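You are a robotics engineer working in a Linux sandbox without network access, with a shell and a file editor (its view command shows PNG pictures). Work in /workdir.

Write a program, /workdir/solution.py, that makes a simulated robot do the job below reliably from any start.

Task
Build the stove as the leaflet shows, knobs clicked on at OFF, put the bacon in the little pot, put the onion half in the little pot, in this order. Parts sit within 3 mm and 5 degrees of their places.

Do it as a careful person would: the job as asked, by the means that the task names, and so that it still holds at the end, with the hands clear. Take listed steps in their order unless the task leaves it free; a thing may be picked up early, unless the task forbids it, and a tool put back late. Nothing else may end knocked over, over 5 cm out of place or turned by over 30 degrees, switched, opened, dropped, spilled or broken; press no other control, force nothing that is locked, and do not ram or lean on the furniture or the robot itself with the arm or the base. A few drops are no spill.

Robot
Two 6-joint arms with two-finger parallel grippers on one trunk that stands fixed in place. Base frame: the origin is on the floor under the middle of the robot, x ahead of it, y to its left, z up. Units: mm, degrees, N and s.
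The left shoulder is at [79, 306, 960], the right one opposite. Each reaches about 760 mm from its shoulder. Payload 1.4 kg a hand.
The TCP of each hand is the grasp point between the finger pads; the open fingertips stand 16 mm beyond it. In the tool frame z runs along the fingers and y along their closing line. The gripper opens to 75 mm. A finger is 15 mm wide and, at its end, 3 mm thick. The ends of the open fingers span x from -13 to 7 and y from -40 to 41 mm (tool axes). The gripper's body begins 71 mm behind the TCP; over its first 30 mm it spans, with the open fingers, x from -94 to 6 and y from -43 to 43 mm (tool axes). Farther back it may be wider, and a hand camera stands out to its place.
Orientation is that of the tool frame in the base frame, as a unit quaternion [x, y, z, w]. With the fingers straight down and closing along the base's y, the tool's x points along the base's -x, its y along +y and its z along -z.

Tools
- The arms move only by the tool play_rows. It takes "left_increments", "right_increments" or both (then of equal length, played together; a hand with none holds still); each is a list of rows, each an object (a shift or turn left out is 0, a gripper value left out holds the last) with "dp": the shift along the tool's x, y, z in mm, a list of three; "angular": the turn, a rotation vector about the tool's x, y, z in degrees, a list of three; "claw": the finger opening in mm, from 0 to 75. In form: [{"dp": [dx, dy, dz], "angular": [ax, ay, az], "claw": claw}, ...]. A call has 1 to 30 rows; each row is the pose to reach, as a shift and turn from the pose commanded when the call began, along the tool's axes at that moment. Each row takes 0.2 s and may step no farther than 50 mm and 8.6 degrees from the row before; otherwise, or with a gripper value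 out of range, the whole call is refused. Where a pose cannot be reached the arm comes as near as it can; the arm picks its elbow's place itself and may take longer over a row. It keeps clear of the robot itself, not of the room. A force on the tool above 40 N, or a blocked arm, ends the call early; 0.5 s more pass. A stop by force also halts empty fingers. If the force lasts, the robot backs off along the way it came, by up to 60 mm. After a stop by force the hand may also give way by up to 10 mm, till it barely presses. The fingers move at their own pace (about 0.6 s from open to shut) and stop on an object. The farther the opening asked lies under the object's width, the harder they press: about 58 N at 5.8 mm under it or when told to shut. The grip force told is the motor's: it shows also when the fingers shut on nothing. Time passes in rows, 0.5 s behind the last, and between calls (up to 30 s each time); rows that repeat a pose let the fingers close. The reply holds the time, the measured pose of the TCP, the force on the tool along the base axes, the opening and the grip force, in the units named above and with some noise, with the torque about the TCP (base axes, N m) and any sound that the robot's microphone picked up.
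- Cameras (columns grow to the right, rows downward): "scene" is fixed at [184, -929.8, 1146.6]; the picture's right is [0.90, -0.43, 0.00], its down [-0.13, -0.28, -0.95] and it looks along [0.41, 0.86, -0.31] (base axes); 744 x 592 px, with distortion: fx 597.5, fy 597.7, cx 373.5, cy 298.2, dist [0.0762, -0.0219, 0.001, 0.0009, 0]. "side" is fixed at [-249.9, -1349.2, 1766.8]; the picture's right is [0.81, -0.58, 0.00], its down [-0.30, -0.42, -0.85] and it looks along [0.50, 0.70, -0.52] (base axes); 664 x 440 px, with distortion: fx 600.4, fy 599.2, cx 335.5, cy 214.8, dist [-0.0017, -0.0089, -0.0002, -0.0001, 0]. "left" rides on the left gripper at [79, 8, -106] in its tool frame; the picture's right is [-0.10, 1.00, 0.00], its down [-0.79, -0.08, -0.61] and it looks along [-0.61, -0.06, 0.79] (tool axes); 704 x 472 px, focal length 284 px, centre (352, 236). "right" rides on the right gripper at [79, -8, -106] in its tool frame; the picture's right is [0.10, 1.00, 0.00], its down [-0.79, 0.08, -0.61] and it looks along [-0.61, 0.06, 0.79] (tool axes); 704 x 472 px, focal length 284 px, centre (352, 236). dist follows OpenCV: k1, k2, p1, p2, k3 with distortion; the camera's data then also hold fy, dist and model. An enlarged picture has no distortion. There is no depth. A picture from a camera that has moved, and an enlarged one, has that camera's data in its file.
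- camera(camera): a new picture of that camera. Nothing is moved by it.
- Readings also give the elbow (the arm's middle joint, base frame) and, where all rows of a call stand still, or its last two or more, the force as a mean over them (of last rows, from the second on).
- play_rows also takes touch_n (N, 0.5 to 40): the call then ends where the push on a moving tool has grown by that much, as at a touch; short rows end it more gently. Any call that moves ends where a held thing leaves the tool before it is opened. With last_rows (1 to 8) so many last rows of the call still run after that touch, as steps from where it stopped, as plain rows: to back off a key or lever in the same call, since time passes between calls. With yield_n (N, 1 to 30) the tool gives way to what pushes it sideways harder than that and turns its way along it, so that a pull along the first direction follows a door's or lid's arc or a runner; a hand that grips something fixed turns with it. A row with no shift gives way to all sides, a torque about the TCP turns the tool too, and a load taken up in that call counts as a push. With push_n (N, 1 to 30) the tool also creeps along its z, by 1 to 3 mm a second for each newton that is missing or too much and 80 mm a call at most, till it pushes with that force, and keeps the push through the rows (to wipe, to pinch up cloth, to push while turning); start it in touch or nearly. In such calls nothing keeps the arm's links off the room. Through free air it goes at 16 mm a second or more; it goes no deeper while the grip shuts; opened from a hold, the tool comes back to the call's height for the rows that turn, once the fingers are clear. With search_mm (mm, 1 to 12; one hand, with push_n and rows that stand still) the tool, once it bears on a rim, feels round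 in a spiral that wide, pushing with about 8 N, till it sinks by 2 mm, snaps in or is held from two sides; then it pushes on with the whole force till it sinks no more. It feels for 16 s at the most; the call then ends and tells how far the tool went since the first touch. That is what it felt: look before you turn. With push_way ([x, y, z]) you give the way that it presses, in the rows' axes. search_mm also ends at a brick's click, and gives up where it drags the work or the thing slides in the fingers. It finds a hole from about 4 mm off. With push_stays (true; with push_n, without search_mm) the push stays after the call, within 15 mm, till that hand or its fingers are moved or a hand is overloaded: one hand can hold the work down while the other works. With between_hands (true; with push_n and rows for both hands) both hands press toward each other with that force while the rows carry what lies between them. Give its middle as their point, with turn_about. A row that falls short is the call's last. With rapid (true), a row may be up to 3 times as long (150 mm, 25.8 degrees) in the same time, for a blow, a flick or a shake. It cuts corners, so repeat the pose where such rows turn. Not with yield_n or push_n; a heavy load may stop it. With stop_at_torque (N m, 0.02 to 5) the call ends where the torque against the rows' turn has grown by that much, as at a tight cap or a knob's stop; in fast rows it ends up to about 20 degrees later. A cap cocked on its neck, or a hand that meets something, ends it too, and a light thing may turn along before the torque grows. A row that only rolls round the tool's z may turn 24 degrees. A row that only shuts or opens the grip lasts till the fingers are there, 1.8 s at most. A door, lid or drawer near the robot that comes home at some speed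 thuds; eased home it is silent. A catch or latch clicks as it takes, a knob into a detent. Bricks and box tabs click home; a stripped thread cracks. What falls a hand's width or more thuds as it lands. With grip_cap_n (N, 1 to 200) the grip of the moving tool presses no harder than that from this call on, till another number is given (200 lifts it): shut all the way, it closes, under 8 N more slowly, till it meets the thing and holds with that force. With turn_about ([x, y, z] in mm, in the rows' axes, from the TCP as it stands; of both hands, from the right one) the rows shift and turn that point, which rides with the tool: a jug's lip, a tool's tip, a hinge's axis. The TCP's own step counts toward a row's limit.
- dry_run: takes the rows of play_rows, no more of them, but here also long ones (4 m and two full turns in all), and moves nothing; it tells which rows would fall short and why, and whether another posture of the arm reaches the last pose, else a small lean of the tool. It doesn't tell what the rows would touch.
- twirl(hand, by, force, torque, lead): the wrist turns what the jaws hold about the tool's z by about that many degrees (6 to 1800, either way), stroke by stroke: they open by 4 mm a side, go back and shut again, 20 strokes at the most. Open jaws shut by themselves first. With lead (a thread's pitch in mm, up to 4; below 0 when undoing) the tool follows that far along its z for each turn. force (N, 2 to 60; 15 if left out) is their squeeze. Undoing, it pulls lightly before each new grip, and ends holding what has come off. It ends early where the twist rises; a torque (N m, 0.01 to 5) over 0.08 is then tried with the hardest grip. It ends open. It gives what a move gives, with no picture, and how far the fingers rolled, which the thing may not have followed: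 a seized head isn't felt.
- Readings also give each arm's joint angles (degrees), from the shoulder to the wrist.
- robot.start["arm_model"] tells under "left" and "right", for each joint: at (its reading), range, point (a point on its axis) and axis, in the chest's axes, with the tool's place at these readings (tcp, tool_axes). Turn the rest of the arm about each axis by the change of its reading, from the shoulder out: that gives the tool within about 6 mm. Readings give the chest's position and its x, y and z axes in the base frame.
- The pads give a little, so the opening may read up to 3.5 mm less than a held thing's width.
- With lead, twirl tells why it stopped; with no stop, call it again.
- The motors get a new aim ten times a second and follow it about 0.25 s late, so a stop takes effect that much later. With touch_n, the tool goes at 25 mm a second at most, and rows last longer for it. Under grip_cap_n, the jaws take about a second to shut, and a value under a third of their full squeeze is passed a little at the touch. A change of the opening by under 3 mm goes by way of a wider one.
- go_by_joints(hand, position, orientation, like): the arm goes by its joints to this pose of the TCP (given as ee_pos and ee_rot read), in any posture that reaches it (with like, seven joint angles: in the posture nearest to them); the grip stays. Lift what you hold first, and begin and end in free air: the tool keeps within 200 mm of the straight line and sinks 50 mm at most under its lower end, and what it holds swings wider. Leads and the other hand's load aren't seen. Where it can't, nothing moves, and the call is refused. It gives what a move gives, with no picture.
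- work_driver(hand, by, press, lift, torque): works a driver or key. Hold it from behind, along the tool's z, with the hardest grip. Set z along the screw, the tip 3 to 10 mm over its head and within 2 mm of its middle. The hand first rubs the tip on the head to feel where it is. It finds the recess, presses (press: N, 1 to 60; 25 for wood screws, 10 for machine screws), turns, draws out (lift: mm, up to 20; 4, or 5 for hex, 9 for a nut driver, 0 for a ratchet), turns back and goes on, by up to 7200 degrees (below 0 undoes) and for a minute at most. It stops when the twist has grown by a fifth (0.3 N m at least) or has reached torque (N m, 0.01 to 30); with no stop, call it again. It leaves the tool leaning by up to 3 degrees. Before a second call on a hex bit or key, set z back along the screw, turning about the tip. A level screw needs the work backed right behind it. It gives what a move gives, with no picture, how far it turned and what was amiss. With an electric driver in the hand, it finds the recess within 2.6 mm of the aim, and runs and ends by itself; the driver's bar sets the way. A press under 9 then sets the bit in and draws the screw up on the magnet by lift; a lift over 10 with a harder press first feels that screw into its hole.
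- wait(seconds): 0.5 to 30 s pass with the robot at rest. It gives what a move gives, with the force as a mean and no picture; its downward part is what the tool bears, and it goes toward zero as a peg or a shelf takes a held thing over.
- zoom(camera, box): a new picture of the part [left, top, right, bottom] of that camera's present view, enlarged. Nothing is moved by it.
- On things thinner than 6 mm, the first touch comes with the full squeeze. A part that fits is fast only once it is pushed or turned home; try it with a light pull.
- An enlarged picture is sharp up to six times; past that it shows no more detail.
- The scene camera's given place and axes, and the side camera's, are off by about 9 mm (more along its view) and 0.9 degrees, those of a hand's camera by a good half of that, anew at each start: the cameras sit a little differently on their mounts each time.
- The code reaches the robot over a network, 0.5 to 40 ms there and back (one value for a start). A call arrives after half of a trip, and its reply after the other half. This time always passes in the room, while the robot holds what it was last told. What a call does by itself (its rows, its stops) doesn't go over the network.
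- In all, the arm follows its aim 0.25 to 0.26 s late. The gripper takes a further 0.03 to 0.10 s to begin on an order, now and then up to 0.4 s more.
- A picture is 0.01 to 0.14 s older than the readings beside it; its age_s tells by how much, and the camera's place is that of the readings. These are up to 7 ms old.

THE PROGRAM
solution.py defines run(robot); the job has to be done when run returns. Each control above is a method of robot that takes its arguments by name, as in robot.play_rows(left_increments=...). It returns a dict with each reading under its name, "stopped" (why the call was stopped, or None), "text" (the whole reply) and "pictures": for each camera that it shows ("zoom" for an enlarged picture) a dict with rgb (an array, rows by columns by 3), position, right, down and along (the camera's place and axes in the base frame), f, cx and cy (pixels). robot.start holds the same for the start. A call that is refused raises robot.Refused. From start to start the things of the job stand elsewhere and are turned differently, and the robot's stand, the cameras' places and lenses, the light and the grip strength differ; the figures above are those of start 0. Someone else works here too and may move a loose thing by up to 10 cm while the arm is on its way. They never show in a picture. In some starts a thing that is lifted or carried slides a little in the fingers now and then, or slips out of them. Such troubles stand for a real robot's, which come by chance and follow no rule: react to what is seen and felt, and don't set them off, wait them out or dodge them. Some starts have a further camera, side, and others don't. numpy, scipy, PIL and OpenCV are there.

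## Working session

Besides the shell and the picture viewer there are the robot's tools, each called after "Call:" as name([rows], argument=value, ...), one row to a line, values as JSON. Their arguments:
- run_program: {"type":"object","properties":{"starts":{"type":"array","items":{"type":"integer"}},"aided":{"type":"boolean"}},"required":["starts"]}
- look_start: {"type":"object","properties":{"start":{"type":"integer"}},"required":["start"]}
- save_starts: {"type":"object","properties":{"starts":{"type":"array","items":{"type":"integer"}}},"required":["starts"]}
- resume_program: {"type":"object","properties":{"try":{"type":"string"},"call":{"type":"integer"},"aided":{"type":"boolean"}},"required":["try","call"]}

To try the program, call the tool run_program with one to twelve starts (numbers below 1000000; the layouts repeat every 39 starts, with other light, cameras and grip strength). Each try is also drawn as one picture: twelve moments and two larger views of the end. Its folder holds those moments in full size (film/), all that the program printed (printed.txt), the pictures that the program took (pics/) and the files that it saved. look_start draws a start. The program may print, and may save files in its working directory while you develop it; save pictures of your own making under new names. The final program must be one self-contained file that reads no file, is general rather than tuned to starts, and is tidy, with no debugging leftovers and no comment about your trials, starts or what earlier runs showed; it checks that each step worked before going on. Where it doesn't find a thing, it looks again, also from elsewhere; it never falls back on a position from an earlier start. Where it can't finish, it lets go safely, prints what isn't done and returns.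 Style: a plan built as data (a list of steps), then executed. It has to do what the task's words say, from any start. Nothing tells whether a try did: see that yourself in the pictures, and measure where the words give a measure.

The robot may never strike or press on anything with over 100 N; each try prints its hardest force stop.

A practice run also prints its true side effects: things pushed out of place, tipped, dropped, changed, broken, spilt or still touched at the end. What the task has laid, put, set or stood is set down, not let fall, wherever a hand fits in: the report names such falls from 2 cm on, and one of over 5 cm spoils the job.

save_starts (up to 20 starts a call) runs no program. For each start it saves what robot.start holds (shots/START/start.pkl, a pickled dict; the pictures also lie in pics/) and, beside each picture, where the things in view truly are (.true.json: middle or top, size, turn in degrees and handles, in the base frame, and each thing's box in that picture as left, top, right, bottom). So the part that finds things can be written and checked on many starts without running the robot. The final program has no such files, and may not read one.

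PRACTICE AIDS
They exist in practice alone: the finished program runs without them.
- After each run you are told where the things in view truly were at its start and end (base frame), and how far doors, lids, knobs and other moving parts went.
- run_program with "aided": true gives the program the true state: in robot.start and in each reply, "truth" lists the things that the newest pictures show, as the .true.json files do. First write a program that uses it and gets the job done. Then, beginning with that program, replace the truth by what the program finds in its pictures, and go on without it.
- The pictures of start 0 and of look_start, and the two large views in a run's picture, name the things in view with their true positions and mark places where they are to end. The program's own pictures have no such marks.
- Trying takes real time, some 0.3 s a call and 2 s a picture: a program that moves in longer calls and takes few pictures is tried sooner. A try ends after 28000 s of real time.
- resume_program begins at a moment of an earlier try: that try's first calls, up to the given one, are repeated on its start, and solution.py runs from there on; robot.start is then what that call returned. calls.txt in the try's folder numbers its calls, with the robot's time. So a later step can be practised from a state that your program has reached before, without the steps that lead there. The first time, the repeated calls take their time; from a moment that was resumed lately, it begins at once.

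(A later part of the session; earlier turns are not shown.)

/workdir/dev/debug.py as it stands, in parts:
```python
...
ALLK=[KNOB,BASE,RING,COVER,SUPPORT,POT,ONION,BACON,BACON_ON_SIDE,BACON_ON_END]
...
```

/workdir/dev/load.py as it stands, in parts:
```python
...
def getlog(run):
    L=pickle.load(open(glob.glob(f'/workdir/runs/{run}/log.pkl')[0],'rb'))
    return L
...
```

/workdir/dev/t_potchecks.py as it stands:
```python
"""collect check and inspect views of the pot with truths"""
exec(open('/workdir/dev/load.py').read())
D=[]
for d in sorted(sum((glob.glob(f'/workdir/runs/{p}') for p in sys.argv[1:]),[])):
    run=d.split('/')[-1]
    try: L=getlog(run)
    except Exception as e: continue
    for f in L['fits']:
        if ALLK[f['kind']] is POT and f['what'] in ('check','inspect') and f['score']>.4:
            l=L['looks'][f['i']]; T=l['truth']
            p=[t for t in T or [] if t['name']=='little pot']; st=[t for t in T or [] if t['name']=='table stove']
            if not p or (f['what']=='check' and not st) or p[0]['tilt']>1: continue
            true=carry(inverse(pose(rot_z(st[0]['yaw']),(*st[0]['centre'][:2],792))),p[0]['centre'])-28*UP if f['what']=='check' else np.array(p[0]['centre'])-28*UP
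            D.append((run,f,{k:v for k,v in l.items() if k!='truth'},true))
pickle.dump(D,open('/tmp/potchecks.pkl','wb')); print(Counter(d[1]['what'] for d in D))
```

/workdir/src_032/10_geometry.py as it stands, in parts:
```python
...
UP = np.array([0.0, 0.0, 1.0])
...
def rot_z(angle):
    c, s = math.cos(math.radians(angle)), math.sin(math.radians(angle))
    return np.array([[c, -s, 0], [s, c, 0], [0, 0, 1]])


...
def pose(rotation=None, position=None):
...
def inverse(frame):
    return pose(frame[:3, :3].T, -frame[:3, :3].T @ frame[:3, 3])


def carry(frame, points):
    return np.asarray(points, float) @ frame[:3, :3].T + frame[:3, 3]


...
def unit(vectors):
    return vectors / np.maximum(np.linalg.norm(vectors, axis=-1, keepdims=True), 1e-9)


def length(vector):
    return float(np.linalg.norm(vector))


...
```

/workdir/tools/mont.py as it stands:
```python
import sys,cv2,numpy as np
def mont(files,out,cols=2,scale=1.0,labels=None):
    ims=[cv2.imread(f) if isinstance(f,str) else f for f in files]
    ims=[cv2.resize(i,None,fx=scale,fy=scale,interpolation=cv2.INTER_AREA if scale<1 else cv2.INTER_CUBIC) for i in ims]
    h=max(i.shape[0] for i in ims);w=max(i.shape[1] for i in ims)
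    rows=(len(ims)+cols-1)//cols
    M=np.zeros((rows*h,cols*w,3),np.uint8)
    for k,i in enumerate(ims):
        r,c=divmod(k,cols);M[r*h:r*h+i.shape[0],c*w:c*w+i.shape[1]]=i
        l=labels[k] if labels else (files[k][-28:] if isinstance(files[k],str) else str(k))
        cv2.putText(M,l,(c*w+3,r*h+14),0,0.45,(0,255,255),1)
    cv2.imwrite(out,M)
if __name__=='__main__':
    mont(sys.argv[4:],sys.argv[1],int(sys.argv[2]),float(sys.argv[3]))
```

```bash
cd /workdir; cat dev/load.py | head -60; cat > dev/t_potmove.py <<'EOF'
exec(open('/workdir/dev/load.py').read())
for d in sorted(sum((glob.glob(f'/workdir/runs/{p}') for p in sys.argv[1:]),[])):
    run=d.split('/')[-1]
    try: L=getlog(run)
    except Exception as e: continue
    out=[];last=None
    what={f['i']:(f['what'],ALLK[f['kind']].name) for f in L['fits']}
    for i,l in enumerate(L['looks']):
        T=l['truth'] or []
        p=[t for t in T if t['name']=='little pot']; st=[t for t in T if t['name']=='table stove']
        if not p or not st: continue
        true=carry(inverse(pose(rot_z(st[0]['yaw']),(*st[0]['centre'][:2],792))),p[0]['centre'])
        if length(true[:2]-[82,28])<8 and abs(p[0]['centre'][2]-870)<1:
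            v=np.round(true[:2]-[82,28],1)
            if last is None or length(v-last)>0.3: out.append((i,what.get(i),tuple(float(x) for x in v)))
            last=v
    print(run,out)
EOF
export OMP_NUM_THREADS=1 OPENBLAS_NUM_THREADS=1; python dev/t_potmove.py '03[0-4]_*'
```

```text
import glob,sys,pickle,time
sys.path[:0]=['/workdir/tools','/workdir/dev']
for _f in sorted(glob.glob('/workdir/src/*.py')):
    exec(compile(open(_f).read(),_f,'exec'))
np.set_printoptions(precision=2,suppress=True,linewidth=200)
from mont import mont
def draw(view,bodies,others=(),img=None,col=(0,255,0),k=1,r=1):
    im=cv2.resize(view.rgb[...,::-1],None,fx=k,fy=k,interpolation=cv2.INTER_CUBIC) if img is None else img
    rows=view.contour(bodies,others)
    for p in view.project(rows[:,:3]): cv2.circle(im,tuple(np.round(((p+.5)*k-.5)*16).astype(int)),int(16*r),col,-1,cv2.LINE_AA,4)
    return im
def crop(view,im,frame,rad,k=1,out=460):
    c=carry(inverse(view.frame),frame[:3,3]); p=view.pixels(c)*k; s=rad*view.f/c[2]*k
    M=np.array([[out/2/s,0,out/2-p[0]*out/2/s],[0,out/2/s,out/2-p[1]*out/2/s]])
    return cv2.warpAffine(im,M,(out,out),flags=cv2.INTER_AREA if s>out/2 else cv2.INTER_CUBIC)
exec(open('/workdir/dev/debug.py').read())
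def getlog(run):
    L=pickle.load(open(glob.glob(f'/workdir/runs/{run}/log.pkl')[0],'rb'))
    return L
def logview(L,i):
    l=L['looks'][i]; p=dict(l['pic'],rgb=cv2.imdecode(l['pic']['rgb'],1)); v=View(p,l['frame']); v.blind=gripper_mask(v,l['frame']@inverse(l['mount']),l['width']); v.angles=l['angles']; v.index=i; v.l=l; return v
class FakeRobot:
    def __init__(s,start): s.start=start
NAMES={'alloy ring base':BASE,'bacon':BACON,'black flame cover':COVER,'brass flame ring':RING,'little pot':POT,'onion half':ONION,'pan support':SUPPORT,'stove knob':KNOB}
def truth(s):
    from lay import things
    return things(s%39)
def survey_views(s,calibrated=True):
    L=getlog(f'009_start{s}'); cal=Calibration(); arms={h:Arm(FakeRobot(L['start']),h,cal) for h in SIDES}
    if calibrated:
        cal.state=L['state'].copy(); cal.covariance=L['cov'].copy(); cal.errors(1)[3]=0; cal.errors(-1)[3]=0
    V=[]
    for i,l in enumerate(L['looks']):
        v=logview(L,i); v.arm=arms[l['h']]; v.arm.place(v); V.append(v)
    return cal,arms,V
def replay_survey(run,n=14):
    """calibrate on the first n looks of a log; gives scene, views"""
    L=getlog(run); cal=Calibration(); arms={h:Arm(FakeRobot(L['start']),h,cal) for h in SIDES}; V=[]
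    for i,l in enumerate(L['looks'][:n]):
        v=logview(L,i); v.arm=arms[l['h']]; v.arm.place(v); V.append(v)
    sc=Scene(cal); found=[(find_stove(v),v) for v in V[:4]]
    fit,v=max(found,key=lambda p:(p[0].score-.3)*p[0].count); cal.put_stove(fit.frame); cal.absorb(v,fit)
    for i in (4,5,6,0,1,2,3,11,12,13,7,8,9,10):
        v=V[i]; cal.moved(v.arm.side,math.inf); v.arm.place(v); f=fit_stove(sc,v)
        if f.score>.5: cal.absorb(v,f)
    for s in (1,-1): cal.moved(s,math.inf)
    for v in V: v.arm.place(v)
    return sc,V
030_start18 [(48, ('check', 'little pot'), (1.0, -2.0)), (52, ('check', 'little pot'), (-1.0, -1.0))]
030_start19 [(50, ('check', 'little pot'), (4.0, 2.0)), (54, ('check', 'little pot'), (0.0, 0.0))]
030_start39 []
030_start41 [(52, ('check', 'little pot'), (-0.4, -0.2))]
030_start42 [(55, ('check', 'little pot'), (0.5, 1.6))]
030_start44 [(52, ('check', 'little pot'), (1.0, 1.0)), (57, ('check', 'little pot'), (1.0, -1.0)), (63, ('check', 'onion half'), (-0.0, -2.0))]
030_start46 [(54, ('check', 'little pot'), (0.0, 0.0)), (57, ('check', 'bacon'), (-1.0, -2.0))]
030_start48 [(55, ('check', 'little pot'), (-1.0, 2.0)), (60, ('check', 'little pot'), (0.0, 1.0))]
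030_start51 [(48, ('check', 'little pot'), (-2.0, 0.0)), (53, ('check', 'little pot'), (0.0, 1.0))]
030_start55 [(49, ('check', 'little pot'), (-1.0, 1.0))]
031_start20 []
031_start21 []
031_start22 []
031_start23 []
031_start24 []
031_start25 []
031_start26 []
031_start27 []
031_start28 []
032_start40 [(50, ('check', 'little pot'), (1.0, -2.0)), (55, ('check', 'little pot'), (2.0, 0.0))]
032_start43 [(53, ('check', 'little pot'), (1.0, 2.0)), (58, ('check', 'little pot'), (1.0, 1.0))]
032_start45 [(55, ('check', 'little pot'), (2.0, 0.0)), (60, ('check', 'little pot'), (1.0, 1.0))]
032_start53 [(49, ('check', 'little pot'), (-2.0, 1.0))]
032_start60 [(52, ('check', 'little pot'), (0.0, 0.0))]
032_start61 [(49, ('check', 'little pot'), (-0.0, 1.0))]
032_start64 [(59, ('check', 'little pot'), (0.5, -1.3))]
032_start66 [(48, ('check', 'little pot'), (-2.5, 1.6)), (53, ('check', 'little pot'), (-2.5, 0.6))]
032_start78 [(71, ('check', 'little pot'), (-0.0, -1.8)), (76, ('check', 'little pot'), (1.9, -3.9)), (81, ('check', 'little pot'), (-0.1, -2.8))]
033_start41 [(60, ('check', 'little pot'), (0.6, -0.3)), (65, ('check', 'little pot'), (-1.5, -1.2))]
033_start46 [(47, ('check', 'little pot'), (1.0, 1.0)), (52, ('check', 'little pot'), (3.0, 2.0)), (56, ('check', 'little pot'), (3.0, 3.0)), (60, ('check', 'little pot'), (2.0, 2.0)), (65, ('check', 'little pot'), (1.0, 1.0)), (71, ('check', 'onion half'), (1.0, 2.0))]
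033_start48 [(51, ('check', 'little pot'), (-2.0, 1.0))]
033_start51 [(49, ('check', 'little pot'), (-1.0, 0.0))]
033_start56 [(55, ('check', 'little pot'), (0.5, 1.6)), (60, ('check', 'little pot'), (-2.5, 1.6)), (65, ('check', 'little pot'), (-1.5, 0.6))]
033_start59 [(50, ('check', 'little pot'), (1.5, -2.3))]
033_start62 [(49, ('check', 'little pot'), (-1.0, 1.0))]
033_start63 [(47, ('check', 'little pot'), (-1.0, 2.0)), (51, ('check', 'little pot'), (0.0, 0.0))]
033_start65 [(53, ('check', 'little pot'), (2.0, -2.0)), (59, ('check', 'little pot'), (1.0, 0.0))]
033_start67 [(54, ('check', 'little pot'), (0.0, 1.0))]
034_start100 [(54, ('check', 'little pot'), (-0.0, 0.0))]
034_start117 [(60, ('check', 'little pot'), (-1.9, 1.2))]
034_start79 [(58, ('check', 'little pot'), (1.0, -1.0)), (62, ('check', 'bacon'), (3.0, -1.0))]
034_start81 [(51, ('check', 'little pot'), (0.5, 1.6))]
034_start86 [(53, ('check', 'little pot'), (-1.1, 0.2))]
034_start89 [(54, ('check', 'little pot'), (3.0, 1.0)), (60, ('check', 'little pot'), (-1.0, -1.0))]
034_start91 [(57, ('check', 'little pot'), (0.6, -1.6))]
034_start93 [(50, ('check', 'little pot'), (1.0, 0.0))]
034_start94 [(49, ('check', 'little pot'), (-1.0, 1.0))]
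034_start96 [(50, ('check', 'little pot'), (2.0, 2.0)), (54, ('check', 'little pot'), (0.0, -1.0))]
```

```bash
cd /workdir; export OMP_NUM_THREADS=1 OPENBLAS_NUM_THREADS=1; python dev/t_potchecks.py '02[5-9]_*' '03[0-4]_*'; cat > dev/t_potchk3.py <<'EOF'
exec(open('/workdir/dev/load.py').read())
R=[];N=[]
for run,f,l,true in pickle.load(open('/tmp/potchecks.pkl','rb')):
    if f['what']!='check': continue
    stove=f['others'][0][1]; want=carry(stove,[*true[:2],49.9]); fr=f['frame']; eye=f['view'][:3,3]
    if length(true[:2]-[82,28])>8: continue
    sight=fr[:3,3]-eye; level=sight*[1,1,0]; s=unit(level); A=np.array([s,np.cross(UP,s),UP])
    sunk=f['expected'][2,3]+2-fr[2,3]; err=level*sunk/-sight[2]-1.65*s
    cor=carry(inverse(stove),fr[:3,3]-err)[:2]-[82,28]
    if run in ('034_start79','034_start117'): print(run,f['i'],'cor',cor,'true',true[:2]-[82,28],'level %.0f h %.0f sunk %.1f'%(length(level),-sight[2],sunk))
    R.append([*(A@(fr[:3,3]-want)),(A@(fr[:3,3]-err-want))[0],*(A@fr[:3,2]*57.3)[:2],length(level),-sight[2],f['score'],*(cor-true[:2]+[82,28]),sunk]); N.append((run,f['i']))
R=np.array(R); print(len(R),'along across z corrected leanA leanB level height score ex ey sunk'); print(R.mean(0)); print(R.std(0))
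for lo,hi in ((0,110),(110,130),(130,160),(160,200),(200,400)):
    m=(R[:,6]>=lo)&(R[:,6]<hi); print(lo,hi,m.sum(),R[m].mean(0),R[m].std(0)[[1,3]])
pickle.dump((R,N),open('/tmp/potR.pkl','wb'))
EOF
python dev/t_potchk3.py
```

```text
Counter({'check': 229, 'inspect': 98})
034_start117 60 cor [-2.75  1.72] true [-1.93  1.22] level 258 h 184 sunk 2.4
034_start117 61 cor [-2.59  1.73] true [-1.93  1.22] level 291 h 210 sunk 2.6
034_start79 58 cor [ 0.69 -1.31] true [ 1. -1.] level 233 h 179 sunk 1.5
034_start79 59 cor [ 0.6  -0.79] true [ 1. -1.] level 264 h 203 sunk 2.1
034_start79 68 cor [ 2.3  -1.25] true [ 3. -1.] level 195 h 188 sunk 2.2
034_start79 69 cor [ 2.39 -0.7 ] true [ 3. -1.] level 216 h 192 sunk 2.3
034_start79 70 cor [ 1.95 -0.8 ] true [ 3. -1.] level 219 h 194 sunk 2.3
229 along across z corrected leanA leanB level height score ex ey sunk
[  0.3    0.04   0.02   0.12  -0.11  -0.23 188.91 210.45   0.63   0.2    0.2    1.98]
[ 0.95  0.6   0.5   0.7   0.41  0.33 44.57 21.37  0.03  0.54  0.7   0.5 ]
0 110 0 [nan nan nan nan nan nan nan nan nan nan nan nan] [nan nan]
110 130 20 [ -0.27   0.06   0.15   0.41  -0.6   -0.37 125.71 239.23   0.64   0.5    0.05   1.85] [0.67 0.51]
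130 160 48 [  0.09  -0.04  -0.05   0.46  -0.49  -0.42 145.66 234.26   0.62   0.47   0.36   2.05] [0.6 0.6]
160 200 74 [  0.06   0.15   0.02  -0.02  -0.11  -0.28 179.65 208.62   0.63   0.02   0.12   1.98] [0.62 0.59]
200 400 87 [  0.75  -0.01   0.04  -0.02   0.2   -0.06 235.16 192.25   0.64   0.14   0.23   1.96] [0.54 0.79]/workdir/dev/t_potchk3.py:14: RuntimeWarning: Mean of empty slice.
  m=(R[:,6]>=lo)&(R[:,6]<hi); print(lo,hi,m.sum(),R[m].mean(0),R[m].std(0)[[1,3]])
numpy/_core/_methods.py:136: RuntimeWarning: invalid value encountered in divide
  ret = um.true_divide(
numpy/_core/_methods.py:222: RuntimeWarning: Degrees of freedom <= 0 for slice
  ret = _var(a, axis=axis, dtype=dtype, out=out, ddof=ddof,
numpy/_core/_methods.py:180: RuntimeWarning: invalid value encountered in divide
  arrmean = um.true_divide(arrmean, div, out=arrmean,
numpy/_core/_methods.py:211: RuntimeWarning: invalid value encountered in divide
  ret = um.true_divide(
```

```bash
cd /workdir; cat src/40_kinematics.py src/50_arm.py
```

```text
# ---------------------------------------------------------------- the arm's geometry

SIDES = {"left": 1, "right": -1}
SHOULDER = np.array([60.0, 300.0, 960.0])
SHOULDER_LINK, UPPER_ARM, FOREARM, WRIST_LINK, FOREARM_BEND = 20.0, 264.0, 252.24, 74.0, 103.76
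WRIST_TO_TCP = np.array([44.0, 0.0, 166.3])
STRETCHED = FOREARM_BEND - 90
LOWEST = np.array([-145.0, -85.0, STRETCHED + 25, -85.0, 6.0, -115.0])
HIGHEST = np.array([170.0, 115.0, 165.0, 85.0, 174.0, 115.0])


def shoulder(side):
    return SHOULDER * [1, side, 1]


def chain(side, joints):
    """The tool's pose, and a point on each joint's axis with that axis."""
    swing = rot_z(-side * joints[0])
    points = [shoulder(side), shoulder(side) + swing[:, 0] * SHOULDER_LINK]
    points.append(points[1] + swing @ rot_y(joints[1])[:, 2] * UPPER_ARM)
    points.append(points[2] + swing @ rot_y(joints[1] + joints[2] - FOREARM_BEND)[:, 0] * FOREARM)
    pitched = swing @ rot_y(joints[1] + joints[2] + joints[3])
    points += [points[3] + pitched[:, 2] * WRIST_LINK] * 2
    rotation = pitched @ rot_x(-side * (joints[4] - 90)) @ rot_z(-side * joints[5])
    axes = [-side * UP, *[swing[:, 1]] * 3, -side * pitched[:, 0], -side * rotation[:, 2]]
    return pose(rotation, points[4] + rotation @ WRIST_TO_TCP), np.array(points), np.array(axes)


def forward(side, joints):
    return chain(side, joints)[0]


def jacobian(side, joints, point):
    """How a point that rides with the tool shifts and turns for each degree of each joint."""
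    _, points, axes = chain(side, joints)
    return np.c_[np.radians(np.cross(axes, point - points)), axes].T


def backward(side, tools):
    """Joint angles for one tool pose or an array of them. Out of reach, the elbow comes out below STRETCHED."""
    rotation = tools[..., :3, :3]
    wrist = tools[..., :3, 3] - rotation @ WRIST_TO_TCP - shoulder(side)
    swing = np.arctan2(wrist[..., 1], wrist[..., 0])
    cos, sin = np.cos(swing)[..., None], np.sin(swing)[..., None]
    out = cos * rotation[..., 0, :] + sin * rotation[..., 1, :]
    across = cos * rotation[..., 1, :] - sin * rotation[..., 0, :]
    pitch = np.arctan2(out[..., 2], rotation[..., 2, 2]) % (2 * math.pi)
    sway, roll = -np.arcsin(np.clip(across[..., 2], -1, 1)), np.arctan2(across[..., 0], across[..., 1])
    far = np.hypot(wrist[..., 0], wrist[..., 1]) - SHOULDER_LINK - WRIST_LINK * np.sin(pitch)
    high = wrist[..., 2] - WRIST_LINK * np.cos(pitch)
    bend = (far ** 2 + high ** 2 - UPPER_ARM ** 2 - FOREARM ** 2) / (2 * UPPER_ARM * FOREARM)
    elbow = np.arccos(np.clip(bend, -1, 1))
    lift = np.arctan2(far, high) - np.arctan2(FOREARM * np.sin(elbow), UPPER_ARM + FOREARM * np.cos(elbow))
    joints = np.degrees(np.stack([-side * swing, lift, elbow, pitch - lift - elbow, -side * sway, -side * roll], -1))
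    joints[..., 2] -= 100 * np.maximum(bend - 1, 0)
    return joints + [0, 0, STRETCHED, -STRETCHED, 90, 0]


def spare_travel(joints):
    """Degrees left to the nearest joint limit; below zero where a pose cannot be reached."""
    return np.minimum(joints - LOWEST, HIGHEST - joints).min(-1)


def weight_torques(side, joints):
    """Torques (N m) on the joints from the arm's own weight."""
    tool, points, axes = chain(side, joints)
    places = [points[1:3].mean(0), points[2:4].mean(0), points[3], points[4], carry(tool, [-44, 0, -120])]
    torques = np.zeros(6)
    for place, weight, last in zip(places, (11.8, 9.8, 3.9, 3.9, 8.8), (2, 3, 4, 5, 6)):
        torques[:last] += (axes[:last] * np.cross(UP, place - points[:last])).sum(1) * weight / 1000
    return torques


def load_torques(side, joints, point):
    """Torques (N m) on the joints from each newton that hangs at a point of the tool."""
    tool, points, axes = chain(side, joints)
    return (axes * np.cross(UP, carry(tool, point) - points)).sum(1) / 1000


# ---------------------------------------------------------------- where the arms truly are

class Calibration:
    """A Kalman filter for the stove's place and for all that the motors' readings leave out.

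    Each arm has 24 numbers: joint offsets, its footing, its tool's fitting, and offsets that hold for the
    present posture alone. Every sight of the stove corrects them, and the stove's top defines the level.
    """

    LASTING = [1, 1, 1, 3.5, 2.8, 2.8] + [6, 5, 2, 0.3, 1.0, 0.3] + [0.5, 0.5, 0.5, 0.2, 0.2, 0.15]
    PASSING = np.array([0.07, 0.06, 0.06, 0.1, 0.1, 0.09])
    STOVE_DOUBT = np.array([100.0, 100.0, 10.0, 20.0])

    def __init__(self):
        self.state = np.zeros(52)
        self.covariance = np.diag(np.r_[self.STOVE_DOUBT, np.tile(np.r_[self.LASTING, self.PASSING], 2)] ** 2)

    @staticmethod
    def share(side):
        return slice(4, 28) if side > 0 else slice(28, 52)

    def errors(self, side):
        return self.state[self.share(side)].reshape(4, 6)

    @property
    def stove(self):
        return pose(rot_z(self.state[3]), self.state[:3])

    def put_stove(self, frame):
        """Forget where the stove stood and start from this pose."""
        self.state[:4] = *frame[:3, 3], yaw_of(frame)
        self.covariance[:4] = self.covariance[:, :4] = 0
        self.covariance[:4, :4] = np.diag(self.STOVE_DOUBT ** 2)

    def moved(self, side, travel):
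        kept = 0.95 * math.exp(-travel / 25)
        passing = slice(self.share(side).stop - 6, self.share(side).stop)
        self.state[passing] *= kept
        self.covariance[passing] *= kept
        self.covariance[:, passing] *= kept
        self.covariance[passing, passing] += (1 - kept ** 2) * np.diag(self.PASSING ** 2)

    def sensitivity(self, view):
        """How the stove's pose as the view places it, less its estimate, changes with each number."""
        arm, point = view.arm, self.state[:3]
        joints = view.angles + arm.offsets
        tool, by_joints = arm.pose_of(joints), jacobian(arm.side, joints, point)
        result = np.zeros((6, 52))
        result[[0, 1, 2, 5], [0, 1, 2, 3]] = -1
        by_footing, by_fitting = lever(np.eye(3), point - shoulder(arm.side)), lever(tool[:3, :3], point - tool[:3, 3])
        result[:, self.share(arm.side)] = np.hstack([by_joints, by_footing, by_fitting, by_joints])
        return result

    def doubt(self, view):
        """Covariance of where the stove will show in the view."""
        rates = self.sensitivity(view)
        return rates @ self.covariance @ rates.T

    def absorb(self, view, fit):
        seen, before = inverse(view.frame) @ fit.frame, self.state.copy()
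        for _ in range(3):
            miss, rates = difference(view.arm.place(view).frame @ seen, self.stove), self.sensitivity(view)
            gain = self.covariance @ rates.T @ np.linalg.inv(rates @ self.covariance @ rates.T + 4 * fit.covariance)
            self.state = before - gain @ (miss - rates @ (self.state - before))
        self.covariance -= gain @ rates @ self.covariance
        self.covariance = (self.covariance + self.covariance.T) / 2
        view.arm.place(view)


# ---------------------------------------------------------------- moving an arm

class Trouble(Exception):
    """A step did not go as planned; the arm has to draw back and look again."""


class Arm:
    """One arm, steered joint by joint so that each joint's friction, play and sag can be made up for."""

    FRICTION, FRICTION_PER_TORQUE = np.array([0.3, 0.24, 0.33, 0.62, 0.67, 0.72]), np.array([0, 0.11, 0.09, 0.3, 0, 0])
    BIAS = np.array([0.0, -0.14, -0.14, -0.04, 0.0, 0.0])
    PLAY = np.array([0.17, 0.05, 0.01, 0.02, 0.08, 0.06])
    SAG = np.array([0.0, 0.06, 0.0, 0.72, 0.68, 0.0])
    GIVE = np.array([0.72, 0.72, 0.72, 5.7, 5.7, 5.7])
    LEAST_STEP = np.array([0.12, 0.35, 0.5, 0.4, 0.3, 0.4])

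    def __init__(self, robot, hand, calibration):
        self.robot, self.hand, self.side, self.calibration = robot, hand, SIDES[hand], calibration
        self.held, self.grip, self.heard, self.shunned = None, HOME, "", []
        self.slack, self.trim = np.zeros(6), np.zeros(6)
        self.order = self.motors = backward(self.side, self.reading(robot.start))
        self.width = robot.start[hand + "_width"]
        picture = robot.start["pictures"][hand]
        self.nominal_mount = inverse(self.reading(robot.start)) @ camera_frame(picture)
        self.mount = camera_mount(picture, self.nominal_mount, self.width)

    def reading(self, reply):
        return pose(Rotation.from_quat(reply[self.hand + "_ee_rot"]).as_matrix(), reply[self.hand + "_ee_pos"])

    def turned_to(self, motors):
        self.slack = np.clip(self.slack - (motors - self.motors), -self.PLAY, self.PLAY)
        self.motors = motors

    @property
    def offsets(self):
        errors = self.calibration.errors(self.side)
        return errors[0] + errors[3]

    def burden(self, joints, push=0.0):
        """Torques from the held part's weight, and from pushing it down with so many newtons."""
        weight = self.held.kind.weight if self.held else 0.0
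        return (weight - push) * load_torques(self.side, joints, self.grip[:3, 3])

    @property
    def angles(self):
        return self.motors + self.slack + self.SAG * (weight_torques(self.side, self.motors) + self.burden(self.motors))

    @property
    def joints(self):
        return self.angles + self.offsets

    @property
    def tool(self):
        return self.pose_of(self.joints)

    def ends(self):
        errors, foot = self.calibration.errors(self.side), pose(None, shoulder(self.side))
        return nudged(foot, errors[1]) @ inverse(foot), nudged(HOME, errors[2])

    def pose_of(self, joints):
        footing, fitting = self.ends()
        return footing @ forward(self.side, joints) @ fitting

    def joints_for(self, tools):
        footing, fitting = self.ends()
        return backward(self.side, inverse(footing) @ tools @ inverse(fitting))

    def spare(self, joints):
        return spare_travel(joints - self.offsets)

    def nearly(self, tool, pivot=None, least_bend=25):
        """Joints for a pose, with the tool leant outward, about itself or a pivot, by as much as it takes to reach."""
        about = shift(*tool[:3, 3] if pivot is None else pivot)
        axis = np.cross(unit((about[:3, 3] - shoulder(self.side)) * [1, 1, 0]), UP)
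        angles = np.linspace(0, 35 if pivot is None else 50, 350)
        leans = np.tile(HOME, (len(angles), 1, 1))
        leans[:, :3, :3] = Rotation.from_rotvec(np.outer(angles, axis), True).as_matrix()
        joints = self.joints_for(about @ leans @ inverse(about) @ tool) - self.offsets
        lacking = np.maximum(STRETCHED + least_bend - joints[:, 2], 0) + np.maximum(joints[:, 3] - HIGHEST[3], 0)
        return np.clip(joints[np.argmin(lacking)], LOWEST, HIGHEST) + self.offsets

    def stance(self, azimuth, distance, height, tilt, twist, pivot=None):
        """Joints for an easy pose given from the shoulder, with angles counted away from the other arm.

        To see a pivot that lies far away, the hand leans about it and backs off till the view is steep enough.
        """
        place = shoulder(self.side) * [1, 1, 0] + rot_z(self.side * azimuth) @ [distance, 0, height]
        tool = pose(pointing(self.side * (azimuth + twist), tilt), place)
        if pivot is None:
            return self.nearly(tool, None, 36)

        def sight(joints):
            return carry(self.pose_of(joints), self.mount[:3, 3]) - pivot

        return min((self.nearly(shift(z=back) @ tool, pivot, 36) for back in range(0, 201, 25)),
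                   key=lambda joints: length(sight(joints)) / 900 - unit(sight(joints))[2])

    def straight(self, tool, first, last, way=UP):
        """Joint waypoints on a line from a pose, from one distance along it to another."""
        distances = np.linspace(first, last, 2 + int(abs(last - first) / 15))
        return [self.nearly(shift(*way * distance) @ tool) for distance in distances]

    def aimed(self, point, target):
        """Joints that bring a point of the tool to a target by the shoulder and the wrist alone."""
        joints, used = self.joints, [1, 3, 4]
        for _ in range(3):
            now = carry(self.pose_of(joints), point)
            joints[used] += np.linalg.solve(jacobian(self.side, joints, now)[:3, used], target - now)
        return joints

    def blend(self, motors, tool):
        """Take in a reading of the joints and one of the tool's pose."""
        rates = jacobian(self.side, motors, tool[:3, 3])
        miss = difference(tool, forward(self.side, motors))
        self.turned_to(motors + np.linalg.solve(rates.T @ rates + np.eye(6), rates.T @ miss))

    def call(self, control, **arguments):
        """Use a control that moves the arm, and take in the readings that it gives."""
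        try:
            reply = control(**arguments)
        except self.robot.Refused as refusal:
            raise Trouble(f"the {self.hand} arm cannot move: {refusal}") from refusal
        before = self.motors
        self.blend(np.delete(reply[self.hand + "_joint angles"], 2), self.reading(reply))
        self.calibration.moved(self.side, np.abs(self.motors - before).sum())
        self.width = reply[self.hand + "_width"]
        self.heard += str(reply.get("heard", ""))
        self.reply = reply  #DBG
        return reply

    def anchor(self, motors):
        """Give the arm an order in absolute terms, from which all later rows count."""
        motors = np.clip(motors, LOWEST, HIGHEST)
        tool = forward(self.side, motors)
        reply = self.call(self.robot.go_by_joints, hand=self.hand, like=np.insert(motors, 2, 0.0).tolist(),
                          position=tool[:3, 3].tolist(),
                          orientation=Rotation.from_matrix(tool[:3, :3]).as_quat().tolist())
        self.order = self.motors if reply["stopped"] else motors

    def rows_between(self, start, end):
        """The joint orders after start up to end, in steps that a row can take."""
        step = difference(forward(self.side, end), forward(self.side, start))
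        if length(step[:3]) < 49.5 and length(step[3:]) < 8.5:
            return [end]
        middle = (start + end) / 2
        return self.rows_between(start, middle) + self.rows_between(middle, end)

    def send(self, orders, claw, **options):
        """Send joint orders as the rows of one call; give why it was stopped, if it was."""
        moves = [inverse(forward(self.side, self.order)) @ forward(self.side, order) for order in orders]
        rows = [{"dp": move[:3, 3].tolist(), "angular": turn_of(move[:3, :3]).tolist()} for move in moves]
        if claw is not None:
            rows[0]["claw"] = float(claw)
        reply = self.call(self.robot.play_rows, **{self.hand + "_increments": rows}, **options)
        debug_play(self, reply)  #DBG
        if fell_short := re.search(r"as far as the arm can: row (\d+)", reply["text"]):
            self.order = [self.order, *orders][int(fell_short[1]) - 1]
            self.anchor(self.order)
            return "out of reach"
        self.order = self.motors if reply["stopped"] else orders[-1]
        return reply["stopped"]

    def play(self, orders, claw=None, endings=None, **options):
        """Play joint orders, one for each row. endings are the rows to add where a call ends on that order.

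        An arm that merely rests behind its last order may be called blocked. That drops the order, and with it
        the pull that bears the load, so it is given again at once.
        """
        rows = []
        for order, following, ending in itertools.zip_longest(orders, orders[1:], endings or ()):
            rows += self.rows_between(rows[-1] if rows else self.order, order)
            if following is not None and len(rows) + len(self.rows_between(order, following)) <= 27:
                continue
            rows += ending or []
            stopped = self.send(rows, claw, **options)
            resting = re.search(rf"row {len(rows)} .*blocked", stopped or "")
            if resting and self.lead_share(rows[-1], self.motors) < 1.25:
                stopped = self.send(rows[-1:], None, rapid=True)
                stopped = None if "blocked" in (stopped or "") else stopped
            if stopped:
                raise Trouble(f"the {self.hand} arm did not get there: {stopped}")
            rows = []

    def lead_share(self, order, motors):
        """How far an order lies ahead of the motors, as a share of the most that the controller takes."""
        ahead = difference(forward(self.side, order), forward(self.side, motors))
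        return max(length(ahead[:3]) / 92, length(ahead[3:]) / 13.8)

    def follow(self, path, rest=1, push=0.0, **options):
        """Follow joint angles row by row, each joint ordered ahead by what its load and its friction will take.

        Where that is far ahead, a call ends on an order that only bears the load.
        """
        now, ways, orders, endings = self.joints, np.zeros(6), [], []
        for joints in path + path[-1:] * rest:
            moving = (np.sign(joints - now) * ways > 0) | (np.abs(joints - now) > 0.4 * self.LEAST_STEP)
            ways, now = np.where(moving, np.sign(joints - now), ways), np.where(moving, joints, now)
            torques = weight_torques(self.side, now) + self.burden(now)
            motors = now - self.offsets - self.SAG * torques + np.where(ways, ways * self.PLAY, -self.slack)
            lead = self.BIAS + self.trim - self.GIVE * self.burden(now, push)
            bearing = motors + lead / max(1.0, self.lead_share(motors + lead, motors))
            orders.append(bearing + ways * (self.FRICTION + self.FRICTION_PER_TORQUE * np.abs(torques)))
            endings.append([orders[-1], orders[-1], bearing] * int(self.lead_share(orders[-1], motors) > 0.6))
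        self.play(orders, endings=endings, **options)
        self.slack = np.where(ways, -ways * self.PLAY, self.slack)
        self.calibration.moved(self.side, np.abs(np.diff(path, axis=0)).sum())
        debug_follow(self, motors, ways, path, push)  #DBG

    def correct(self, joints):
        """Make a small move in free air; what the joints stay behind is added to the next orders."""
        asked = np.abs(joints - self.joints) > 0.4 * self.LEAST_STEP
        self.follow([joints])
        behind = np.clip((joints - self.joints) * asked, -2, 2)
        self.trim = self.trim + 0.8 * (behind - np.clip(behind, -0.12, 0.12))

    def timed(self, waypoints, pace):
        """Rows along joint waypoints at pace mm a row, starting and ending gently.

        The nearer the elbow is to its stretch, the slower it has to turn, or it swings past its reading.
        """
        dense = np.vstack([np.linspace(a, b, 2 + int(np.abs(b - a).max() / 3), endpoint=False)
                           for a, b in zip(waypoints, waypoints[1:])] + [waypoints[-1]])
        tools = [forward(self.side, joints) for joints in dense]
        steps = np.array([difference(a, b) for a, b in zip(tools[1:], tools)])
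        steps = np.maximum(np.linalg.norm(steps[:, :3], axis=1), 5.8 * np.linalg.norm(steps[:, 3:], axis=1))
        for_elbow = np.abs(np.diff(300 / np.maximum(dense[:, 2] - STRETCHED, 8)))
        rows = np.r_[0, np.cumsum(np.maximum(steps / pace, for_elbow) + 1e-6)]
        speeds = np.arange(math.ceil(rows[-1] + 1.5)) + 0.5
        speeds = np.minimum(np.minimum(speeds, speeds[::-1]) / 1.8, 1)
        marks = np.cumsum(speeds) / speeds.sum() * rows[-1]
        marks = np.r_[marks, np.full(3 * (dense[-1, 2] < 40), rows[-1])]
        return list(np.stack([np.interp(marks, rows, column) for column in dense.T], 1))

    def glide(self, *legs, **options):
        """Move along legs, each given as (joint waypoints, pace)."""
        path = [self.joints]
        for waypoints, pace in legs:
            path += self.timed([path[-1], *waypoints], pace)
        self.follow(path[1:], **options)

    def place(self, view):
        view.frame = self.pose_of(view.angles + self.offsets) @ self.mount
        return view

    def look(self, at=None, size=None):
        """A picture from the hand: all of its view, or size mm round a point."""
        if size is None:
            reply = self.robot.camera(camera=self.hand)
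        else:
            lens = self.robot.start["pictures"][self.hand]
            whole = np.array(lens["rgb"].shape[1::-1])
            local = carry(inverse(self.tool @ self.mount), at)
            half = whole / 2 * np.clip(lens["f"] * size / max(local[2], 1.0) / whole[1], 1 / 6, 1)
            middle = np.clip(local[:2] / max(local[2], 1.0) * lens["f"] + whole / 2, half, whole - half)
            box = np.r_[middle - half, middle + half].round().astype(int).tolist()
            reply = self.robot.zoom(camera=self.hand, box=box)
        picture = reply["pictures"][self.hand if size is None else "zoom"]
        self.blend(self.motors, camera_frame(picture) @ inverse(self.nominal_mount))
        view = View(picture)
        view.arm, view.angles = self, self.angles
        view.blind = gripper_mask(self.place(view), self.tool, self.width)
        debug_look(self, view, picture, reply)  #DBG
        return view
```

```bash
cd /workdir; sed -n '/STEP.*pot on/,$p' runs/034_start117/dbg.txt | cut -c1-200 | head -70; cat runs/034_start117/printed.txt | tail -20; cat dev/t_plan.py
```

```text
STEP put the little pot on the right support 606.58
 leg little pot right 24.88 tilt 44.00 final False [-6.49 65.33 52.79 19.23 72.4  -3.86] [ 25.38  56.04  68.66  34.08 128.86  57.58]
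   inspect #56 little pot 0.63 215 [-4.03 -9.62  1.75 -0.48  0.31 -1.74] lean 9.62 z 750.61
 leg little pot right 22.41 tilt 44.00 final False [-7.04 64.55 53.8  19.1  73.6  -3.33] [ 25.38  56.04  68.66  34.08 128.86  57.58]
   take miss [-0.72 -0.71 -2.75  0.14  0.09 -0.31]
   take miss [-0.3   0.29 -1.91  0.4  -0.05 -0.05]
   take miss [-0.24  0.3  -1.55  0.4  -0.08 -0.05]
   gripped 5.30 3.50 58.00 [-0.29  0.02 -1.03  0.32 -0.09 -0.12]
   kept/slid 0.58 209.58 0.60 208.92 1.05
   in hand #57 little pot 0.58 209 [ 1.51  2.63  2.02 -2.71 -0.16  1.95] lean 3.50 z 762.30
   stove 0.47 345.34 [ 0.72 -1.24 -0.14  0.58 -0.21  0.41]
   line up [ 0.    1.07  0.   -0.07  1.35  0.  ]
   line up [ 0.    1.04  0.   -0.32  1.09  0.  ]
   line up [ 0.    1.06  0.   -0.07  0.25  0.  ]
   line up [ 0.    1.07  0.   -0.02  0.2   0.  ]
   lowered [ 1.32  1.37  4.02  0.52 -0.67 -0.18] (-1.70 0.10 -1.80)
   lowered [ 1.13  0.79  3.4   0.36 -0.64 -0.22] (-3.00 -0.70 -1.80)
STEP put the little pot on the right support 650.15
 leg little pot right 10.36 tilt 53.00 final True [ 12.1   32.5  123.52 -23.8   64.47 -20.82] [ 26.63  60.25  47.08  21.7   74.29 -11.82]
   inspect #58 little pot 0.62 210 [ 0.96  1.51  3.15 -0.06  0.41 -0.  ] lean 0.41 z 750.79
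 leg little pot right 7.99 tilt 53.00 final True [ 12.28  32.14 122.62 -22.18  64.58 -20.66] [ 26.63  60.25  47.08  21.7   74.29 -11.82]
   take miss [ 0.76  0.72  1.21  0.   -0.08  0.18]
   gripped 4.90 3.50 58.10 [ 2.29  0.87  1.46  0.2  -0.59 -0.12]
   kept/slid 0.64 150.31 0.53 163.72 0.78
   in hand #59 little pot 0.64 150 [-0.12  3.68  3.84 -4.53  0.32  0.79] lean 4.07 z 855.68
   stove 0.60 834.33 [-1.89 -2.9  -1.7  -0.25  0.38 -0.13]
   line up [ 0.    0.31  0.   -0.51 -0.39  0.  ]
   line up [ 0.    0.28  0.   -0.4  -0.15  0.  ]
   line up [ 0.    0.34  0.   -0.37 -0.06  0.  ]
   line up [ 0.    0.32  0.   -0.33  0.01  0.  ]
   lowered [-0.82 -0.4  -0.19 -0.04  0.57  0.25] (0.80 0.90 -5.00)
   stove 0.57 1542.40 [-0.85 -1.44  1.97 -0.1  -0.12 -0.21]
   check #60 little pot 0.65 295 [-3.5   3.31 -0.43 -0.15 -0.02  0.11] lean 0.15 z 842.61
      TRUE little pot [-1.93  1.22] z 870.00 yaw 0.00 tilt 0
   stove 0.50 1499.05 [-0.16 -0.97  1.35  0.03 -0.08 -0.19]
   check #61 little pot 0.68 270 [-2.62  3.67 -0.59 -0.04  0.21  0.51] lean 0.22 z 842.12
      TRUE little pot [-1.93  1.22] z 870.00 yaw 0.00 tilt 0
TROUBLE the little pot does not sit right
STEP put the little pot on the right support 698.06
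 leg little pot right 15.52 tilt 53.00 final True [ 26.9   61.31  45.81  21.93  73.78 -12.04] [ 26.91  60.38  47.45  21.24  74.31 -11.87]
   inspect #62 little pot 0.69 202 [-0.89 -0.5   0.99 -0.39  0.65  0.  ] lean 0.72 z 843.10
 leg little pot left inf tilt 10.00 final True [  19.51   76.14 -176.43   86.77   80.29  111.89] [  34.34   75.58 -145.98   96.01   98.37  -53.67]
TROUBLE the little pot cannot be carried to its place from where it seems to be
STEP put the little pot on the right support 705.48
candidate little pot [687.35 -12.61 842.81] 0.43 0.62 [681.3  -11.04 843.49] 0.25 91.51
candidate little pot [777.35  27.39 740.81] 0.27 0.14 [779.13  33.16 741.17] 1.04 98.68
candidate little pot [777.35  52.39 740.81] 0.26 0.16 [782.15  46.61 738.87] 2.23 66.04
candidate little pot [777.35 -42.61 740.81] 0.15 0.13 [805.13 -48.96 740.84] 1.26 23.91
 leg little pot right 25.48 tilt 53.00 final True [ 27.05  61.83  44.32  23.15  74.43 -11.86] [ 26.91  60.38  47.45  21.24  74.31 -11.87]
   inspect #65 little pot 0.68 198 [-0.78 -0.17 -0.62  0.    0.52 -0.  ] lean 0.72 z 842.87
 leg little pot left inf tilt 10.00 final True [  19.53   76.18 -177.54   86.82   80.27  111.43] [  34.34   75.58 -145.98   96.01   98.37  -53.67]
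TROUBLE the little pot cannot be carried to its place from where it seems to be
STEP put the little pot on the right support 722.78
candidate little pot [692.35  -7.61 842.81] 0.42 0.61 [680.89 -10.77 843.82] 0.24 91.25
candidate little pot [777.35  42.39 740.81] 0.27 0.12 [781.73  45.15 741.71] 0.41 92.54
candidate little pot [677.35 -72.61 842.81] 0.17 0.22 [689.39 -60.05 743.54] 3.02 174.11
candidate little pot [632.35   7.39 842.81] 0.14 0.11 [620.55   3.96 844.19] 0.76 103.97
candidate little pot [687.35 -12.61 842.81] 0.50 0.60 [679.88 -11.7  846.71] 0.12 91.46
candidate little pot [677.35 -62.61 842.81] 0.21 0.28 [693.24 -63.76 744.82] 1.46 176.16
candidate little pot [747.35  77.39 792.81] 0.19 0.14 [815.12 101.67 740.16] 0.49 139.95
candidate little pot [617.35 -12.61 842.81] 0.17 0.13 [579.14 -28.56 841.54] 0.72 146.16
candidate little pot [687.35  -7.61 842.81] 0.44 0.45 [686.22 -14.01 843.14] 0.45 92.03
candidate little pot [677.35  37.39 842.81] 0.31 0.16 [668.72  45.19 844.  ] 0.88 19.08
candidate little pot [757.35 -92.61 792.81] 0.20 0.13 [ 840.13 -125.78  740.44] 1.23 17.70
candidate little pot [ 772.35 -127.61  747.64] 0.15 0.16 [ 781.39 -143.94  747.48] 12.29 17.09
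candidate little pot [697.35 -52.61 842.81] 0.33 0.30 [717.28 -24.53 842.95] 0.34 77.82
candidate little pot [692.35 -22.61 842.81] 0.31 0.36 [685.38  -6.63 842.64] 0.26 81.55
candidate little pot [672.35 -42.61 842.81] 0.31 0.73 [685.42  -6.52 842.63] 0.33 83.49
candidate little pot [627.35  22.39 842.81] 0.19 0.24 [649.59  29.77 843.37] 1.37 13.50
   examine #79 little pot 0.60 0 [-36.58  14.66   1.2    0.12   0.16  91.59] lean 0.18 z 844.14
the little pot does not sit right
the little pot cannot be carried to its place from where it seems to be
the little pot cannot be carried to its place from where it seems to be
the little pot cannot be carried to its place from where it seems to be
not done: put the little pot on the right support
not done: put the bacon in the little pot
not done: put the onion half in the little pot
not done: see that the little pot still sits right
exec(open('/workdir/dev/load.py').read())
def truth_scene(s,off=(0,0,0)):
    S=pickle.load(open(f'/workdir/shots/{s}/start.pkl','rb')); cal=Calibration(); arms=[Arm(FakeRobot(S),h,cal) for h in SIDES]
    T=truth(s); st=[t for t in T if t['name']=='table stove'][0]; cal.put_stove(pose(rot_z(st['yaw']),(*st['centre'][:2],792))); scene=Scene(cal)
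    B={t['name']:t for t in T if 'board' in t['name']}
    l,r=B.get('stove grate board'),B.get('little pot board')
    c=st['centre']
    lp=l['centre'][:2] if l else ([r['centre'][0],r['centre'][1]+630] if r else [c[0]-35,c[1]+315]); rp=r['centre'][:2] if r else [lp[0],lp[1]-630]
    scene.boards=[shift(*lp,740),shift(*rp,740)]
    for t in T:
        if t['name'] in NAMES:
            k=NAMES[t['name']]
            if t['tilt']==90: k=BACON_ON_SIDE; t=dict(t,tilt=0,centre=t['centre'])
            R=scene.rests(k,np.array(t['centre']),t['yaw']); f=min(R,key=lambda f:abs(lean_of(f)-t['tilt'])+abs(carry(f,[0,0,k.height/2])[2]-t['centre'][2]))
            f[:3,3]+=t['centre']-carry(f,[0,0,k.height/2]); scene.loose.append(Thing(k,shift(*off)@f))
    scene.boards=[shift(*off)@b for b in scene.boards]; cal.state[:3]+=off
    return scene,arms
if __name__=='__main__':
  dx=float(([a[1:] for a in sys.argv[1:] if a[0]=='x']+[0])[0]); lim=float(([a[1:] for a in sys.argv[1:] if a[0]=='c']+[0])[0])
  for s in [int(a) for a in sys.argv[1:] if a.isdigit()]:
    scene,arms=truth_scene(s,(dx,0,0)); out=[]; t0=time.time()
    for step in PLAN[:-1]:
        cands=[t for t in scene.loose if t.kind.name==step.name]
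        txt=''; worst=0
        for n in range(3):
            def goals(k): return goals_of(scene,step,k)
            leg,thing=min(((plan_leg(scene,arms,t,goals(t.kind),3),t) for t in cands),key=lambda p:p[0].cost); cands=[thing]; worst=max(worst,leg.cost)
            bl=scene.blocks(thing); a=thing.frame@leg.hold; b=scene.stove@leg.landing@leg.hold
            g=[gaps(bl,x[None],hand_points(leg.width+8)).min() for x in (a,b)]; q=[leg.arm.joints_for(x) for x in (a,b)]
            tilt=np.degrees(np.arctan2(leg.hold[2,0],-leg.hold[2,2]))
            txt+='%s%.0f t%.0f e%.0f/%.0f g%.0f/%.0f'%(leg.arm.hand[0].upper(),leg.cost,tilt,q[0][2],q[1][2],*g)+(' l%.0f'%lean_of(leg.landing) if lean_of(leg.landing)>1 else '')+('' if leg.final else '>')
            if step.seat is None and leg.final: txt+=' d%.0f'%(leg.landing[2,3]-53.9)+' @%.0f,%.0f'%tuple((scene.stove[:3,:3]@(leg.landing-scene.pot.frame)[:3,3])[:2])
            if leg.final:
                scene.loose.remove(thing); thing.frame=leg.landing; scene.built.append(thing)
                if step.seat is None: thing.frame=pose(rot_z(yaw_of(leg.landing)),(*carry(leg.landing,UP*14)[:2],53.9))
                break
            f=scene.stove@leg.landing; thing.frame=pose(rot_z(yaw_of(f)),scene.grounded(f[None,:2,3])[0])
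        if worst>lim or step.seat is None: out.append(step.name.split()[-1][:3]+':'+txt)
    print(s,'%.0fs'%(time.time()-t0),' | '.join(out),flush=True)
```

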